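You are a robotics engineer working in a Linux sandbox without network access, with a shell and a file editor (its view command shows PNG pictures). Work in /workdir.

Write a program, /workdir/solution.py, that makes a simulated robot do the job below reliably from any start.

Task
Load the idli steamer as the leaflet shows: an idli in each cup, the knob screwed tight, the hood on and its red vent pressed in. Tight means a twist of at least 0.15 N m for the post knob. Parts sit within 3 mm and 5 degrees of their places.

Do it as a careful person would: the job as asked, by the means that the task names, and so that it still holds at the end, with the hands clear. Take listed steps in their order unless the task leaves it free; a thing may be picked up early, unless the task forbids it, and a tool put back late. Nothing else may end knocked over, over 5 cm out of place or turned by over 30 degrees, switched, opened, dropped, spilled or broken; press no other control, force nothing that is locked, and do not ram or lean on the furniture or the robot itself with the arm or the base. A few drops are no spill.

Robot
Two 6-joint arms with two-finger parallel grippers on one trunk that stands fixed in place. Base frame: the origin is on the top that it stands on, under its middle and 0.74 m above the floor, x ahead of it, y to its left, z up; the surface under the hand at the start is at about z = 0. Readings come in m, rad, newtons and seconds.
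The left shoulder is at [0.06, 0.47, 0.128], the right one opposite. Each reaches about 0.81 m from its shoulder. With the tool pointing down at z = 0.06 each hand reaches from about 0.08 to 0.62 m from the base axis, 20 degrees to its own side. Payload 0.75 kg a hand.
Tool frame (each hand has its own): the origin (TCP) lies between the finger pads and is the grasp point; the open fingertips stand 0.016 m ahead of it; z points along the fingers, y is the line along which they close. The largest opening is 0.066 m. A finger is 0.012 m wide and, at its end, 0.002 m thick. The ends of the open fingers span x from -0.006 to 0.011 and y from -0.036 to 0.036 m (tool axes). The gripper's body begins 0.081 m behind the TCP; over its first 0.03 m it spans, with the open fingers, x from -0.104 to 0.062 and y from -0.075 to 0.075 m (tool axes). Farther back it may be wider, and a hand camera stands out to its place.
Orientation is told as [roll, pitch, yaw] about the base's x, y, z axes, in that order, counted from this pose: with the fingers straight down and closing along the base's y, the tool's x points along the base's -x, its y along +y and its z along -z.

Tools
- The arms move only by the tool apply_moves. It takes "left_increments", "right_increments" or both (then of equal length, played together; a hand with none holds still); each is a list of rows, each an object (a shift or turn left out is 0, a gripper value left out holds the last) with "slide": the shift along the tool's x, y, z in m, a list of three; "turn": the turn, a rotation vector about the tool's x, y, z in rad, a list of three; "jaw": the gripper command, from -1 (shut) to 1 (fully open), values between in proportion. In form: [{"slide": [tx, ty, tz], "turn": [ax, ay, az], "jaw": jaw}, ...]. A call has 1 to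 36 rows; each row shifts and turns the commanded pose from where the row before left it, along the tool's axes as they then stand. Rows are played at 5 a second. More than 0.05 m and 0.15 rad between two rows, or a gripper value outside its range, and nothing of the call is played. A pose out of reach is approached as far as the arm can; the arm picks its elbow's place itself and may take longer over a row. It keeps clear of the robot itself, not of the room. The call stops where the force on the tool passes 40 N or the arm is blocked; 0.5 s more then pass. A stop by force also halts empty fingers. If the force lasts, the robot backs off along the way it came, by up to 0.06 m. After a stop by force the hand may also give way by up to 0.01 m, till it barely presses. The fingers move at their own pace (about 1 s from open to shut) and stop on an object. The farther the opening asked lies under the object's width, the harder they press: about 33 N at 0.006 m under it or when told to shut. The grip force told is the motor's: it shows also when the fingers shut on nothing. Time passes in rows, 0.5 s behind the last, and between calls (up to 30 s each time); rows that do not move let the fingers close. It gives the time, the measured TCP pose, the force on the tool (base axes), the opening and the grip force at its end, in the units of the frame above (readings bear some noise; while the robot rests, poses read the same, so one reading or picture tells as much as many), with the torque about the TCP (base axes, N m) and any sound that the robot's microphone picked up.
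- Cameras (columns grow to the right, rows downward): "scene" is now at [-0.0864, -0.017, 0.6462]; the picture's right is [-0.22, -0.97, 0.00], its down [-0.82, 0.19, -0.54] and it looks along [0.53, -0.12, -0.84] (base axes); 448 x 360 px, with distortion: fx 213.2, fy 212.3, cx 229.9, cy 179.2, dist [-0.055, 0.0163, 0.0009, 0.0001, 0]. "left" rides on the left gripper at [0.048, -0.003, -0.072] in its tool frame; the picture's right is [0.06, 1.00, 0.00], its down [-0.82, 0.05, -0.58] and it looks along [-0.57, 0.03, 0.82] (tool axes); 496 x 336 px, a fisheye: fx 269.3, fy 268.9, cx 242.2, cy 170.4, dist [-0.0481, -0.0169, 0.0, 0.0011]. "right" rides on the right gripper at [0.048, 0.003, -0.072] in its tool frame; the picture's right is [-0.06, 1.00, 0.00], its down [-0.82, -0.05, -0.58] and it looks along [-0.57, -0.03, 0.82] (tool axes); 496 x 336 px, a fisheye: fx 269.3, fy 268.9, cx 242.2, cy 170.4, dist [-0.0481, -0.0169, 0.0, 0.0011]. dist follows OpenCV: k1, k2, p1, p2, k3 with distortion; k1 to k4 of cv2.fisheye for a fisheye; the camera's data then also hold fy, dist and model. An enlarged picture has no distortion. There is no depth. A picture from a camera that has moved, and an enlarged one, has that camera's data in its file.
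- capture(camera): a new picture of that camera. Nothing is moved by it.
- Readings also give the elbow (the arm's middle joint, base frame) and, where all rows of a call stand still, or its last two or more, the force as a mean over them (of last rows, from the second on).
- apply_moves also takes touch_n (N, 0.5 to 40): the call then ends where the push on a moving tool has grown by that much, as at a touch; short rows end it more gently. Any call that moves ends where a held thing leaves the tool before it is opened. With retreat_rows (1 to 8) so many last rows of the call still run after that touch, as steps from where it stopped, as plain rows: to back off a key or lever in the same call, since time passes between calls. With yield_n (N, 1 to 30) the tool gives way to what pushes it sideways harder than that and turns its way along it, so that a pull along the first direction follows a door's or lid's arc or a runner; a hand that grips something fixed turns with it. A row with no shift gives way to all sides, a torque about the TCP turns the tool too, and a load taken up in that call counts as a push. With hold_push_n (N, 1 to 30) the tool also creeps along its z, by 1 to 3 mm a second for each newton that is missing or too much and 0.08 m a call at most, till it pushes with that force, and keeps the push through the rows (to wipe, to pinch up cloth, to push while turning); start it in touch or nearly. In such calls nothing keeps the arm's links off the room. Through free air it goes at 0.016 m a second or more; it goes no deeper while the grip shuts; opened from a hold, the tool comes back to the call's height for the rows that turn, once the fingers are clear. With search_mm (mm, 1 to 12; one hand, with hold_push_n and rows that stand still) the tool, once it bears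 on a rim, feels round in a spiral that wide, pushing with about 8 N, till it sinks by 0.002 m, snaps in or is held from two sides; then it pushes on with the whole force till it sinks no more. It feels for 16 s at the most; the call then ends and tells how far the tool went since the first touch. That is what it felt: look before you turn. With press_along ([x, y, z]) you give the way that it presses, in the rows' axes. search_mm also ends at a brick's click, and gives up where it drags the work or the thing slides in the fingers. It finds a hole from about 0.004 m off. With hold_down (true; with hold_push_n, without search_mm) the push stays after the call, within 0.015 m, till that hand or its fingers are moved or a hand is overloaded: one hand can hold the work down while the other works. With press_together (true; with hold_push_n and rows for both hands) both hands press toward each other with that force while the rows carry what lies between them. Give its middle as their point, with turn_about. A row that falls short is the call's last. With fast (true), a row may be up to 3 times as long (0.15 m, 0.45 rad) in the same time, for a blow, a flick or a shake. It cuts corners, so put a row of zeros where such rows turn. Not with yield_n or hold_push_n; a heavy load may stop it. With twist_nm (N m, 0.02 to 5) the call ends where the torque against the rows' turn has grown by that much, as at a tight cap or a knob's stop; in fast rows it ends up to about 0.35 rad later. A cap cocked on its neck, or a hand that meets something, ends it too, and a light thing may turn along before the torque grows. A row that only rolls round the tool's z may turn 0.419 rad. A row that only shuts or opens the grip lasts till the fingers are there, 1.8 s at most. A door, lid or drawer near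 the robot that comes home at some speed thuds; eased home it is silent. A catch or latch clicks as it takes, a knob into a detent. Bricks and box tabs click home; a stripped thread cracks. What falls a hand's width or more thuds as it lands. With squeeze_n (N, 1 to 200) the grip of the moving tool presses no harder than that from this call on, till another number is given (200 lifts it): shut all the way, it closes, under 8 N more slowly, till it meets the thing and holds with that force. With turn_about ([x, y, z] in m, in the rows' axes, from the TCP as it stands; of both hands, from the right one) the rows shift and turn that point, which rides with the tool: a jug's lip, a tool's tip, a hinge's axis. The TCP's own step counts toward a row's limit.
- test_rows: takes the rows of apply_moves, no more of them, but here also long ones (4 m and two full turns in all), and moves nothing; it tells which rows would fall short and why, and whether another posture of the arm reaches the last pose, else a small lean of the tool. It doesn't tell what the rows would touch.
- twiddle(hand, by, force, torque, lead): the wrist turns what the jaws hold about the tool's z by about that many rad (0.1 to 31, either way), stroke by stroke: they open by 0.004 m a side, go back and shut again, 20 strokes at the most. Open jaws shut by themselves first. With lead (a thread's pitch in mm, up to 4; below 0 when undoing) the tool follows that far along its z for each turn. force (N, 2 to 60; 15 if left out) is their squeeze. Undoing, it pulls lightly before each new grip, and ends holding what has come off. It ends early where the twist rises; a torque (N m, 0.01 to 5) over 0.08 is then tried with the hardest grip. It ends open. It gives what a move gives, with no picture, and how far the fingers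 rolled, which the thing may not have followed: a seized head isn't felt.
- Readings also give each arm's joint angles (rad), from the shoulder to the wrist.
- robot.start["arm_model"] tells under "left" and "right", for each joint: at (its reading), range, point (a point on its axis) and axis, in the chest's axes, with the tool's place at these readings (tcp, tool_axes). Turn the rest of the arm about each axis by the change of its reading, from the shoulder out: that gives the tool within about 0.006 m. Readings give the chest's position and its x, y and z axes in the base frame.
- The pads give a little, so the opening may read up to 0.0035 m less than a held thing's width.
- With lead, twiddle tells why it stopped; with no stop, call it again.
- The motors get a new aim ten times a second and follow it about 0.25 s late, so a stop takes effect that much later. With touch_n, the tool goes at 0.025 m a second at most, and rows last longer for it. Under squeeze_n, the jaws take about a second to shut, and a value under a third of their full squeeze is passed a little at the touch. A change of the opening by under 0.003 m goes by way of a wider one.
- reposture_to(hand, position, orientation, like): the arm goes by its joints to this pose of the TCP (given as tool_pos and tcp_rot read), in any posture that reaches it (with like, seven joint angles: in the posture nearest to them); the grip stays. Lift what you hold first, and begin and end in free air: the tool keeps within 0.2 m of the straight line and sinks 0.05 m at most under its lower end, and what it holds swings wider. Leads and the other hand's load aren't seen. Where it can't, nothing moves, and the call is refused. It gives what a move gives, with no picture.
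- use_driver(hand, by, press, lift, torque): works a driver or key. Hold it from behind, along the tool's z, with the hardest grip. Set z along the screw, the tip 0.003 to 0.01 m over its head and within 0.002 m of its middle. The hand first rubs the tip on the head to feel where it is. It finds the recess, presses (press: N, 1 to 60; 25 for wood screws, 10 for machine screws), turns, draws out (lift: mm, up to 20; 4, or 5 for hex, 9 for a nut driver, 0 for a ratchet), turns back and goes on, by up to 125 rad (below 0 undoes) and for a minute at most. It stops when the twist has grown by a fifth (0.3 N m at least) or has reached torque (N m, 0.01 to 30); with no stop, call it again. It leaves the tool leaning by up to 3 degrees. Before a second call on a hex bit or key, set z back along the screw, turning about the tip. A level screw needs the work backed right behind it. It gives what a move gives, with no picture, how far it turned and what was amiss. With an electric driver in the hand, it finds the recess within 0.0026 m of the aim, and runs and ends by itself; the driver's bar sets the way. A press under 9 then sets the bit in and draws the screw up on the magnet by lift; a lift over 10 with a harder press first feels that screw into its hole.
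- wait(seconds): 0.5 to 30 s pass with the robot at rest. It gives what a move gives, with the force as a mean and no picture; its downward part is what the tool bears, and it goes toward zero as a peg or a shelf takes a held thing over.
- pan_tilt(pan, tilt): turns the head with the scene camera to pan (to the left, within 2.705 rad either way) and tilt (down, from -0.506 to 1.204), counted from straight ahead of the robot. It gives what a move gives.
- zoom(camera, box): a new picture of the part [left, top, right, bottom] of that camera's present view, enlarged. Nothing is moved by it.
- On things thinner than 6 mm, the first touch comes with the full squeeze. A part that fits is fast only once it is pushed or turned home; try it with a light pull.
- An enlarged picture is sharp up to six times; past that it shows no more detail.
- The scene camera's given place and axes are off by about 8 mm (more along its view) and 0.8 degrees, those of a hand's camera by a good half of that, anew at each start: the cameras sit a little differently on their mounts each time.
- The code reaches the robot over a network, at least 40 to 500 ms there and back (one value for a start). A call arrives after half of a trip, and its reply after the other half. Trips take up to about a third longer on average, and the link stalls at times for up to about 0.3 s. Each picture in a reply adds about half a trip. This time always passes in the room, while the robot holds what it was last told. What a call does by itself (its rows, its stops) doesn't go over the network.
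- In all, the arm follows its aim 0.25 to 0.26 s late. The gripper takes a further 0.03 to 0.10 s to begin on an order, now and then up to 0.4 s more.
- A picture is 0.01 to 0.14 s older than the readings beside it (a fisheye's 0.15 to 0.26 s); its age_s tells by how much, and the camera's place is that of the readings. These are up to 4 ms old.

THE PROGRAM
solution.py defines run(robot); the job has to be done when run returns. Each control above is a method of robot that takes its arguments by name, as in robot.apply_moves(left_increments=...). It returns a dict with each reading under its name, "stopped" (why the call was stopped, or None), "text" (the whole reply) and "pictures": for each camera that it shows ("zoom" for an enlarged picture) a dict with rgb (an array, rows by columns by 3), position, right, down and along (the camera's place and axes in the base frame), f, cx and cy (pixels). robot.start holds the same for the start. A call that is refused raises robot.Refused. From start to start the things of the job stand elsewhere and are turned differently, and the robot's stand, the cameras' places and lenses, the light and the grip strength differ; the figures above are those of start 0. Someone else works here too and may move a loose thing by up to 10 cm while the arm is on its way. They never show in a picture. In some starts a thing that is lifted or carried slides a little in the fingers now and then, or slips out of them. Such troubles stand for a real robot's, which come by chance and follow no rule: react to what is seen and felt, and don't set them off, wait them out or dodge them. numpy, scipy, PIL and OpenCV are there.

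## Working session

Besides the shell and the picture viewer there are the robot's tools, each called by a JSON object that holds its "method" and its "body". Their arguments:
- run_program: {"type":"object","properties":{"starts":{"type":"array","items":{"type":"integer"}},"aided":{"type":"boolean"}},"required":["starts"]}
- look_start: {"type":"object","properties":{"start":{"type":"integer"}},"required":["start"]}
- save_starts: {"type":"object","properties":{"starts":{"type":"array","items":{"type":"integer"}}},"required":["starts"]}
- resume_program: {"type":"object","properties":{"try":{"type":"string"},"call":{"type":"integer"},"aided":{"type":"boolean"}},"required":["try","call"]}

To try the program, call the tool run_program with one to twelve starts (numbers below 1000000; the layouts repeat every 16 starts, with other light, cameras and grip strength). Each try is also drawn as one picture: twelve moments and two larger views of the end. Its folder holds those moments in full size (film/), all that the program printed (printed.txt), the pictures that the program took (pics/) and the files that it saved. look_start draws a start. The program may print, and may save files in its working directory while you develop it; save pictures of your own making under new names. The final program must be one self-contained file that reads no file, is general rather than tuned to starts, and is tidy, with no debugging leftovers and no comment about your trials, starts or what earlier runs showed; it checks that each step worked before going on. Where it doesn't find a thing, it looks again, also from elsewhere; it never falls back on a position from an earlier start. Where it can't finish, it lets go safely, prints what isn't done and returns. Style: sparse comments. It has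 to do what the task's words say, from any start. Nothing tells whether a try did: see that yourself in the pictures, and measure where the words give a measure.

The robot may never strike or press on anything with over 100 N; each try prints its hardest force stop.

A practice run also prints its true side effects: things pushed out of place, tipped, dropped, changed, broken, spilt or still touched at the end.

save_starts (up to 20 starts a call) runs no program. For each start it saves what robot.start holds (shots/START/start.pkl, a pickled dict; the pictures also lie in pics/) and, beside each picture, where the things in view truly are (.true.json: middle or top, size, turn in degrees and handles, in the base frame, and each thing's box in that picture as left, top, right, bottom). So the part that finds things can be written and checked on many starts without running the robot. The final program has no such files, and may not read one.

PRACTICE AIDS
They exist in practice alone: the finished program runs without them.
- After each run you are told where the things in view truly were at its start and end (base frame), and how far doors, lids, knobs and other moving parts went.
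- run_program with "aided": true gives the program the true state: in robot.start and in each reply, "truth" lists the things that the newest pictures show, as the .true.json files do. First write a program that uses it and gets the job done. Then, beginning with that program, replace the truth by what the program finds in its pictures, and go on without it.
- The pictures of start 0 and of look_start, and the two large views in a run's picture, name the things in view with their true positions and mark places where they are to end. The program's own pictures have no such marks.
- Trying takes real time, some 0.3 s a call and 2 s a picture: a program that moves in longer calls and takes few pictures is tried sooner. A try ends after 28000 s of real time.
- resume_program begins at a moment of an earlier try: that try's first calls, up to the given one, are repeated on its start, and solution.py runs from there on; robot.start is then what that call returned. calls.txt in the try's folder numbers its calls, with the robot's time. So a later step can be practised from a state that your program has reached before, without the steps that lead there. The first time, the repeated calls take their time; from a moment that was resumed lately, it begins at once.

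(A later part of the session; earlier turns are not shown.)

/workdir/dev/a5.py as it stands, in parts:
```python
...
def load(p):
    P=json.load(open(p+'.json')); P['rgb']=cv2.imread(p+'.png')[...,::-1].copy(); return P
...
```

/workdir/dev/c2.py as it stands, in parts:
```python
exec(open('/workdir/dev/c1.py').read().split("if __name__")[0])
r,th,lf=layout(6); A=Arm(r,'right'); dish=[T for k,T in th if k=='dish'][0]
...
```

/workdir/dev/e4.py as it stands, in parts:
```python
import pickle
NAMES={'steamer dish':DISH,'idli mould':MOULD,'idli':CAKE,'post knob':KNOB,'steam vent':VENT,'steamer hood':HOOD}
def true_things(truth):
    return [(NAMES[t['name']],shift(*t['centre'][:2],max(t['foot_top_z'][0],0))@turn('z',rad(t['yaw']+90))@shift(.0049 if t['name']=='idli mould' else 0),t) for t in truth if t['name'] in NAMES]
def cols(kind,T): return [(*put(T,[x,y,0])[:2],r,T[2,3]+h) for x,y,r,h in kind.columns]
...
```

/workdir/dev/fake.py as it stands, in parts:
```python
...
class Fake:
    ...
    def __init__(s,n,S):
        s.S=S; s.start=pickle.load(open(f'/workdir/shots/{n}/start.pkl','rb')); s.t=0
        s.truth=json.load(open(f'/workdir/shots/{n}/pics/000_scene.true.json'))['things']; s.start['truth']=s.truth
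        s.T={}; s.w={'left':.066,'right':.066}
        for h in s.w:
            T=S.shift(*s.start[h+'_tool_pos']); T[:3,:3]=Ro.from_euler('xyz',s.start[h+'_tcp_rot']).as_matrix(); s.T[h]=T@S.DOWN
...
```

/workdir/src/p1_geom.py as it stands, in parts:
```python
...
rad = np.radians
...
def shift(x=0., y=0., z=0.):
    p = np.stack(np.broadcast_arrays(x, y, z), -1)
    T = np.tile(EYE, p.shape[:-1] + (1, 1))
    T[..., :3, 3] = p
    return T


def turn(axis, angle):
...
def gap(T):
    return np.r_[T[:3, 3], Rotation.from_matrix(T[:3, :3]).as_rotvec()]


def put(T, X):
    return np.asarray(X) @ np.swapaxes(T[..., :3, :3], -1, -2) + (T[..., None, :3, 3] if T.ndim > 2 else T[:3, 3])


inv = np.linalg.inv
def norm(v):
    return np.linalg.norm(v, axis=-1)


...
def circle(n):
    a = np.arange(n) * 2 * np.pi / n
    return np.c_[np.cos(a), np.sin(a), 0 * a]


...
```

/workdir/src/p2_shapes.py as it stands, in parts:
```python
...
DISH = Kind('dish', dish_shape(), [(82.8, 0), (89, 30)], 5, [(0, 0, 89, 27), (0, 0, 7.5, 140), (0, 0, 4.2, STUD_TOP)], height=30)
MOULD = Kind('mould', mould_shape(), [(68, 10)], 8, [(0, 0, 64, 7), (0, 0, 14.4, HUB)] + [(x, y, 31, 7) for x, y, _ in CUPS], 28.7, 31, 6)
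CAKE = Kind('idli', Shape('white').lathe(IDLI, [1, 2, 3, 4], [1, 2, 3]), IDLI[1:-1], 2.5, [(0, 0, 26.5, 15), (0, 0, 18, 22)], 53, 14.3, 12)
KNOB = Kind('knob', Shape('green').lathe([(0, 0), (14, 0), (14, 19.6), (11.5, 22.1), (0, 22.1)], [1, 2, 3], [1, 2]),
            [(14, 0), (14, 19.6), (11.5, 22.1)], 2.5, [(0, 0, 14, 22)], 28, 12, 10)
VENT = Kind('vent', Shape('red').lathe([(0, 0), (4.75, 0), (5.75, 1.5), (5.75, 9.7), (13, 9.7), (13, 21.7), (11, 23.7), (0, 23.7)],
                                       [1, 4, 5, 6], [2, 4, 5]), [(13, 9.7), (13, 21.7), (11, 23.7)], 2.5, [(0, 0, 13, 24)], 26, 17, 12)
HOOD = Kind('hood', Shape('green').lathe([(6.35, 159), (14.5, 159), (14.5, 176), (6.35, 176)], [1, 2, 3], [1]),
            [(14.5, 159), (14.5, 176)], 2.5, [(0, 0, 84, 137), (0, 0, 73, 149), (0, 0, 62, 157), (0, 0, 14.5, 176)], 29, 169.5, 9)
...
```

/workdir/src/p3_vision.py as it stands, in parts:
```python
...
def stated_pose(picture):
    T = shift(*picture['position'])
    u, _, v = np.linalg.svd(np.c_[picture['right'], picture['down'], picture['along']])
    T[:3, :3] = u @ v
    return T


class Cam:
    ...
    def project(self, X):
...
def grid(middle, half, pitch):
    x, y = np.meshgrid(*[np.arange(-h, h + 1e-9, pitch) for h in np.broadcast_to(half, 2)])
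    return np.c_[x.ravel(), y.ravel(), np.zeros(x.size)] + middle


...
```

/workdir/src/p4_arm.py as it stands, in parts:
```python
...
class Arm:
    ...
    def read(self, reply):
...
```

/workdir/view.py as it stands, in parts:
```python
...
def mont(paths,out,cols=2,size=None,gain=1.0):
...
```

```bash
cd /workdir && cat > dev/lib.py <<'EOF'
import sys,pickle,time; sys.path[:0]=['/workdir','/workdir/dev']
import glob
exec(''.join(open(f).read() for f in sorted(glob.glob('/workdir/src/p[1-6]*.py'))))
from view import mont, scatter
np.set_printoptions(linewidth=200,suppress=True,precision=2)
NAMES={'steamer dish':DISH,'idli mould':MOULD,'idli':CAKE,'post knob':KNOB,'steam vent':VENT,'steamer hood':HOOD}
def true_things(truth):
    return [(NAMES[t['name']],shift(*t['centre'][:2],max(t['foot_top_z'][0],0))@turn('z',rad(t['yaw']+90))@shift(.0049 if t['name']=='idli mould' else 0),t) for t in truth if t['name'] in NAMES]
def show(cam,fits=(),up=1,g=.75,blind=True):
    im=(255*(np.clip(cam.rgb[...,::-1],0,255)/255.)**g).astype(np.uint8)
    if blind: im[cv2.morphologyEx(cam.blind,cv2.MORPH_GRADIENT,np.ones((2,2),np.uint8))>0]=(0,200,255)
    im=cv2.resize(im,None,fx=up,fy=up,interpolation=cv2.INTER_CUBIC)
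    for f in fits:
        for c,X,n,goal,w,rim in f.marks:
            if c is not cam: continue
            uv=cam.project(put(f.T,X))
            for u,r,k in zip(uv,((uv-goal)*n).sum(1),w):
                cv2.circle(im,tuple(int(x) for x in ((u+.5)*up-.5)*8),8,(255,0,255) if k==0 else (255,255,0) if abs(r)<1.2 else (0,0,255),-1,cv2.LINE_AA,3)
    return im
EOF
cat > dev/d1.py <<'EOF'
exec(open('/workdir/dev/lib.py').read())
ims=[]
for s in (19,21):
    log,stats=pickle.load(open(f'/workdir/runs/008_start{s}/log.pkl','rb')); print(stats)
    T=[e for e in log if e['tag']=='tile']; print([(e['P']['rgb'].shape,e['P']['f'],e['P']['cx'],e['P']['cy']) for e in T],log[-1]['keys'])
    print([np.degrees(gap(inv(stated_pose(log[0]['P']))@stated_pose(e['P']))[3:]) for e in T])
    ims+=[T[i]['P']['rgb'][...,::-1].copy() for i in (0,2,1,3)]
mont([ims[i] for i in (0,1,4,5,2,3,6,7)],'/workdir/tmp/v.png',4,400,1.2)
EOF
python3 dev/d1.py
```

```text
[[-2.07 -2.3  -3.77 -0.08 -0.38 -0.47  1.    2.1 ]
 [-1.03 -1.54  0.51 -0.38 -0.49 -0.19  1.    2.1 ]
 [-1.95  1.54 -0.24 -0.61 -0.03  0.08  1.    2.1 ]
 [ 1.64 -0.08  0.77 -0.01  0.24 -0.34  1.    3.2 ]
 [-0.55 -0.87 -0.65  0.08  0.43 -0.7   1.    2.1 ]
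 [ 0.54 -1.06  0.05  0.   -0.57  0.28  1.    4.2 ]
 [-3.45 -0.7   3.15  0.46  0.31  0.12  1.    5.5 ]
 [-1.43 -1.69 -2.77  0.14  0.77  0.07  1.    3.1 ]
 [-1.49  0.03 -1.15  0.3  -0.17  0.94  1.    7.4 ]
 [-0.92  2.13 -6.62 -0.24 -0.04 -0.33  1.    3.2 ]
 [ 1.59  1.65  5.52 -0.26 -0.07  0.77  1.    3.1 ]]
[((358, 448, 3), 503.3, 400.2, 279.3), ((358, 448, 3), 492.8, 397.2, -65.1), ((358, 448, 3), 500.1, -34.4, 279.3), ((358, 448, 3), 492.2, -30.6, -65.0)] ['stopped', 'text', '2.85 times; it has an f, cx and cy of its own', 'truth', 'pictures']
[array([ 0., -0., -0.]), array([ 0., -0., -0.]), array([ 0., -0., -0.]), array([ 0., -0., -0.])]
[[ 0.2   1.58  0.29  0.31  0.11 -0.44  1.    3.3 ]
 [-0.95 -3.21 -0.22 -0.58 -0.16 -0.05  1.    4.2 ]
 [-5.05  1.42  2.42 -0.51  0.41  0.09  1.    2.2 ]
 [ 0.18 -4.42 -2.72  0.21 -0.42 -0.85  1.    1.  ]
 [-2.    0.7  -0.3  -0.48 -0.15  0.62  1.    1.  ]
 [ 0.24 -3.64  0.19 -0.28 -0.6  -0.42  1.    2.1 ]
 [-1.27  2.59 -0.15 -0.42 -0.47  0.39  1.    3.2 ]
 [ 0.81 -2.15  3.6   0.14 -0.13  0.17  1.    2.1 ]
 [ 1.36 -0.27 -2.08  0.51 -0.21  0.56  1.    2.2 ]
 [-2.33 -0.22 -3.02 -0.66 -0.15  0.41  1.    2.2 ]
 [ 0.16 -2.25 -3.89 -0.16  0.15  0.97  1.    4.4 ]]
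[((358, 448, 3), 502.2, 399.0, 280.1), ((358, 448, 3), 495.8, 397.4, -65.3), ((358, 448, 3), 499.1, -35.0, 280.1), ((358, 448, 3), 495.1, -33.2, -65.2)] ['stopped', 'text', '2.84 times; it has an f, cx and cy of its own', 'truth', 'pictures']
[array([-0., -0.,  0.]), array([-0., -0.,  0.]), array([-0., -0.,  0.]), array([-0., -0.,  0.])]
```

View /workdir/tmp/v.png

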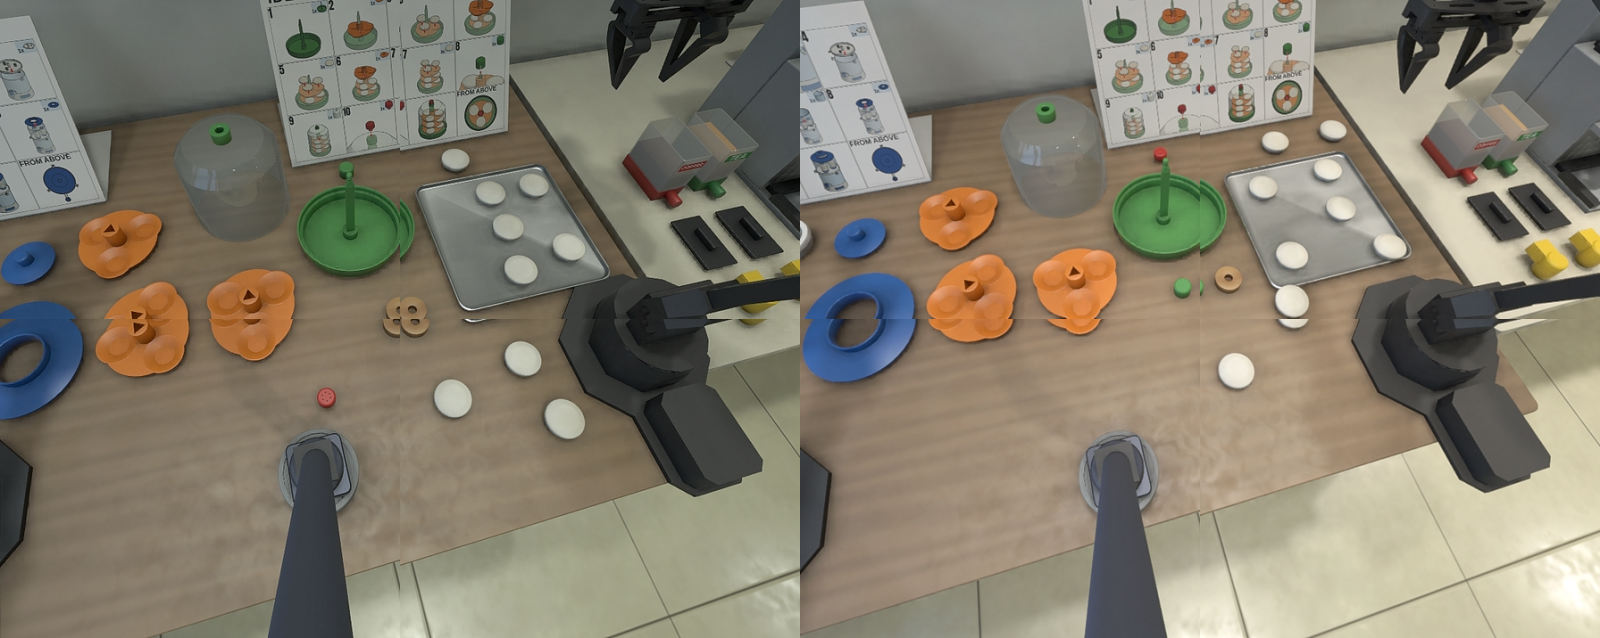

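```bash
cd /workdir && cat > dev/d2.py <<'EOF'
exec(open('/workdir/dev/lib.py').read())
import json
for s in range(16):
    st=pickle.load(open(f'/workdir/shots/{s}/start.pkl','rb')); out=[]
    for n in ('scene','left','right'):
        P=st['pictures'][n]; c=Cam(P,stated_pose(P)); rgb,seen=c.read(c.project(grid([.3,-.1,0],[.3,.5],.01)))
        ch=np.diff(np.log(rgb+4),axis=-1); k=seen&(norm(ch-[-.19,-.21])<.16)&(rgb.max(-1)>70)
        th=true_things(json.load(open(f'/workdir/shots/{s}/pics/000_{n}.true.json'))['things'])
        I=[T[:3,3]+[0,0,.022] for kk,T,_ in th if kk is CAKE]
        o='%4d %s %3.0f'%(k.sum(),np.median(ch[k],0) if k.any() else '',np.median(rgb[k].max(-1)) if k.any() else 0)
        if n=='scene': r,_=c.read(c.project(np.array(I))); o+=' idli %s %3.0f'%(np.median(np.diff(np.log(r+4),axis=-1),0),np.median(r.max(-1)))
        out.append(o)
    print(s,' | '.join(out))
# leaflet lean from its left edge
log,_=pickle.load(open('/workdir/runs/008_start19/log.pkl','rb')); P=[e for e in log if e['tag']=='tile'][0]['P']; T=stated_pose(P)
ray=lambda u,v: T[:3,:3]@[(u*448/400-P['cx'])/P['f'],(v*448/400-P['cy'])/P['f'],1]
d=ray(294,167); a=T[:3,3]-d*T[2,3]/d[2]; d=ray(264,0); b=T[:3,3]+d*(a[1]-T[1,3])/d[1]; print(a*1000,b*1000)
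for s in (0,3,5):
    P=pickle.load(open(f'/workdir/shots/{s}/start.pkl','rb'))['pictures']['scene']; c=Cam(P,stated_pose(P)); im=show(c,up=3,blind=False)
    x0,y1={0:(.565,-.2),3:(.515,-.04),5:(.59,-.11)}[s]
    for ln in (10,20,30):
        for y in (y1,y1-.4):
            for h in np.arange(0,.31,.05): cv2.circle(im,tuple(int(v) for v in c.project([x0+h*np.tan(rad(ln)),y,h])*3+1),2,{10:(0,0,255),20:(0,255,0),30:(255,0,0)}[ln],-1)
    cv2.imwrite(f'/workdir/tmp/l{s}.png',im[0:500,550:1100])
mont([f'/workdir/tmp/l{s}.png' for s in (0,3,5)],'/workdir/tmp/v.png',3,450)
EOF
python3 dev/d2.py
```

```text
0 3526 [-0.22 -0.28] 112 idli [-0.1 -0.2] 174 |  280 [-0.21 -0.29] 115 |  763 [-0.18 -0.28] 117
1 3263 [-0.16 -0.21]  98 idli [-0.03 -0.1 ] 163 |  245 [-0.14 -0.21] 117 |  716 [-0.12 -0.2 ] 109
2 3234 [-0.18 -0.26] 142 idli [-0.04 -0.12] 229 | 1079 [-0.2  -0.27] 142 |  968 [-0.13 -0.25] 131
3 4469 [-0.22 -0.24] 137 idli [-0.11 -0.15] 177 |  559 [-0.19 -0.23] 108 |  908 [-0.18 -0.26] 120
4 3530 [-0.18 -0.27] 113 idli [-0.04 -0.12] 199 | 1097 [-0.2  -0.25] 122 | 1128 [-0.16 -0.26] 112
5 3545 [-0.19 -0.24] 108 idli [-0.05 -0.11] 184 |  221 [-0.18 -0.23] 115 |  715 [-0.19 -0.24] 127
6 2754 [-0.15 -0.23]  99 idli [-0.01 -0.1 ] 179 |  738 [-0.18 -0.24] 104 |  708 [-0.17 -0.26]  95
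7 3336 [-0.17 -0.26] 127 idli [-0.02 -0.1 ] 187 | 1013 [-0.21 -0.26] 129 |  564 [-0.07 -0.2 ] 103
8 3362 [-0.17 -0.24] 112 idli [-0.03 -0.11] 173 |  380 [-0.12 -0.22] 114 |  525 [-0.14 -0.23] 106
9 4190 [-0.19 -0.26] 141 idli [-0.09 -0.19] 209 |  538 [-0.21 -0.29] 127 | 1026 [-0.17 -0.24] 121
10 3676 [-0.2  -0.25] 122 idli [-0.06 -0.12] 201 |  497 [-0.14 -0.24] 127 |  725 [-0.14 -0.24] 133
11 2968 [-0.17 -0.2 ] 132 idli [-0.04 -0.09] 225 |  373 [-0.23 -0.25] 129 |  749 [-0.19 -0.24] 127
12 3275 [-0.17 -0.27] 126 idli [-0.05 -0.16] 195 |  877 [-0.18 -0.27]  99 | 1114 [-0.16 -0.26] 114
13 3296 [-0.19 -0.21] 120 idli [-0.04 -0.07] 188 | 1048 [-0.19 -0.22] 109 |  851 [-0.16 -0.2 ] 112
14 2861 [-0.16 -0.21]  99 idli [-0.02 -0.08] 157 |  944 [-0.19 -0.23] 116 |  668 [-0.17 -0.24] 105
15 3835 [-0.21 -0.23] 104 idli [-0.07 -0.12] 171 |  226 [-0.2  -0.25] 109 |  900 [-0.18 -0.21]  96
[528.1  -48.82   0.  ] [569.47 -48.82 299.37]
```

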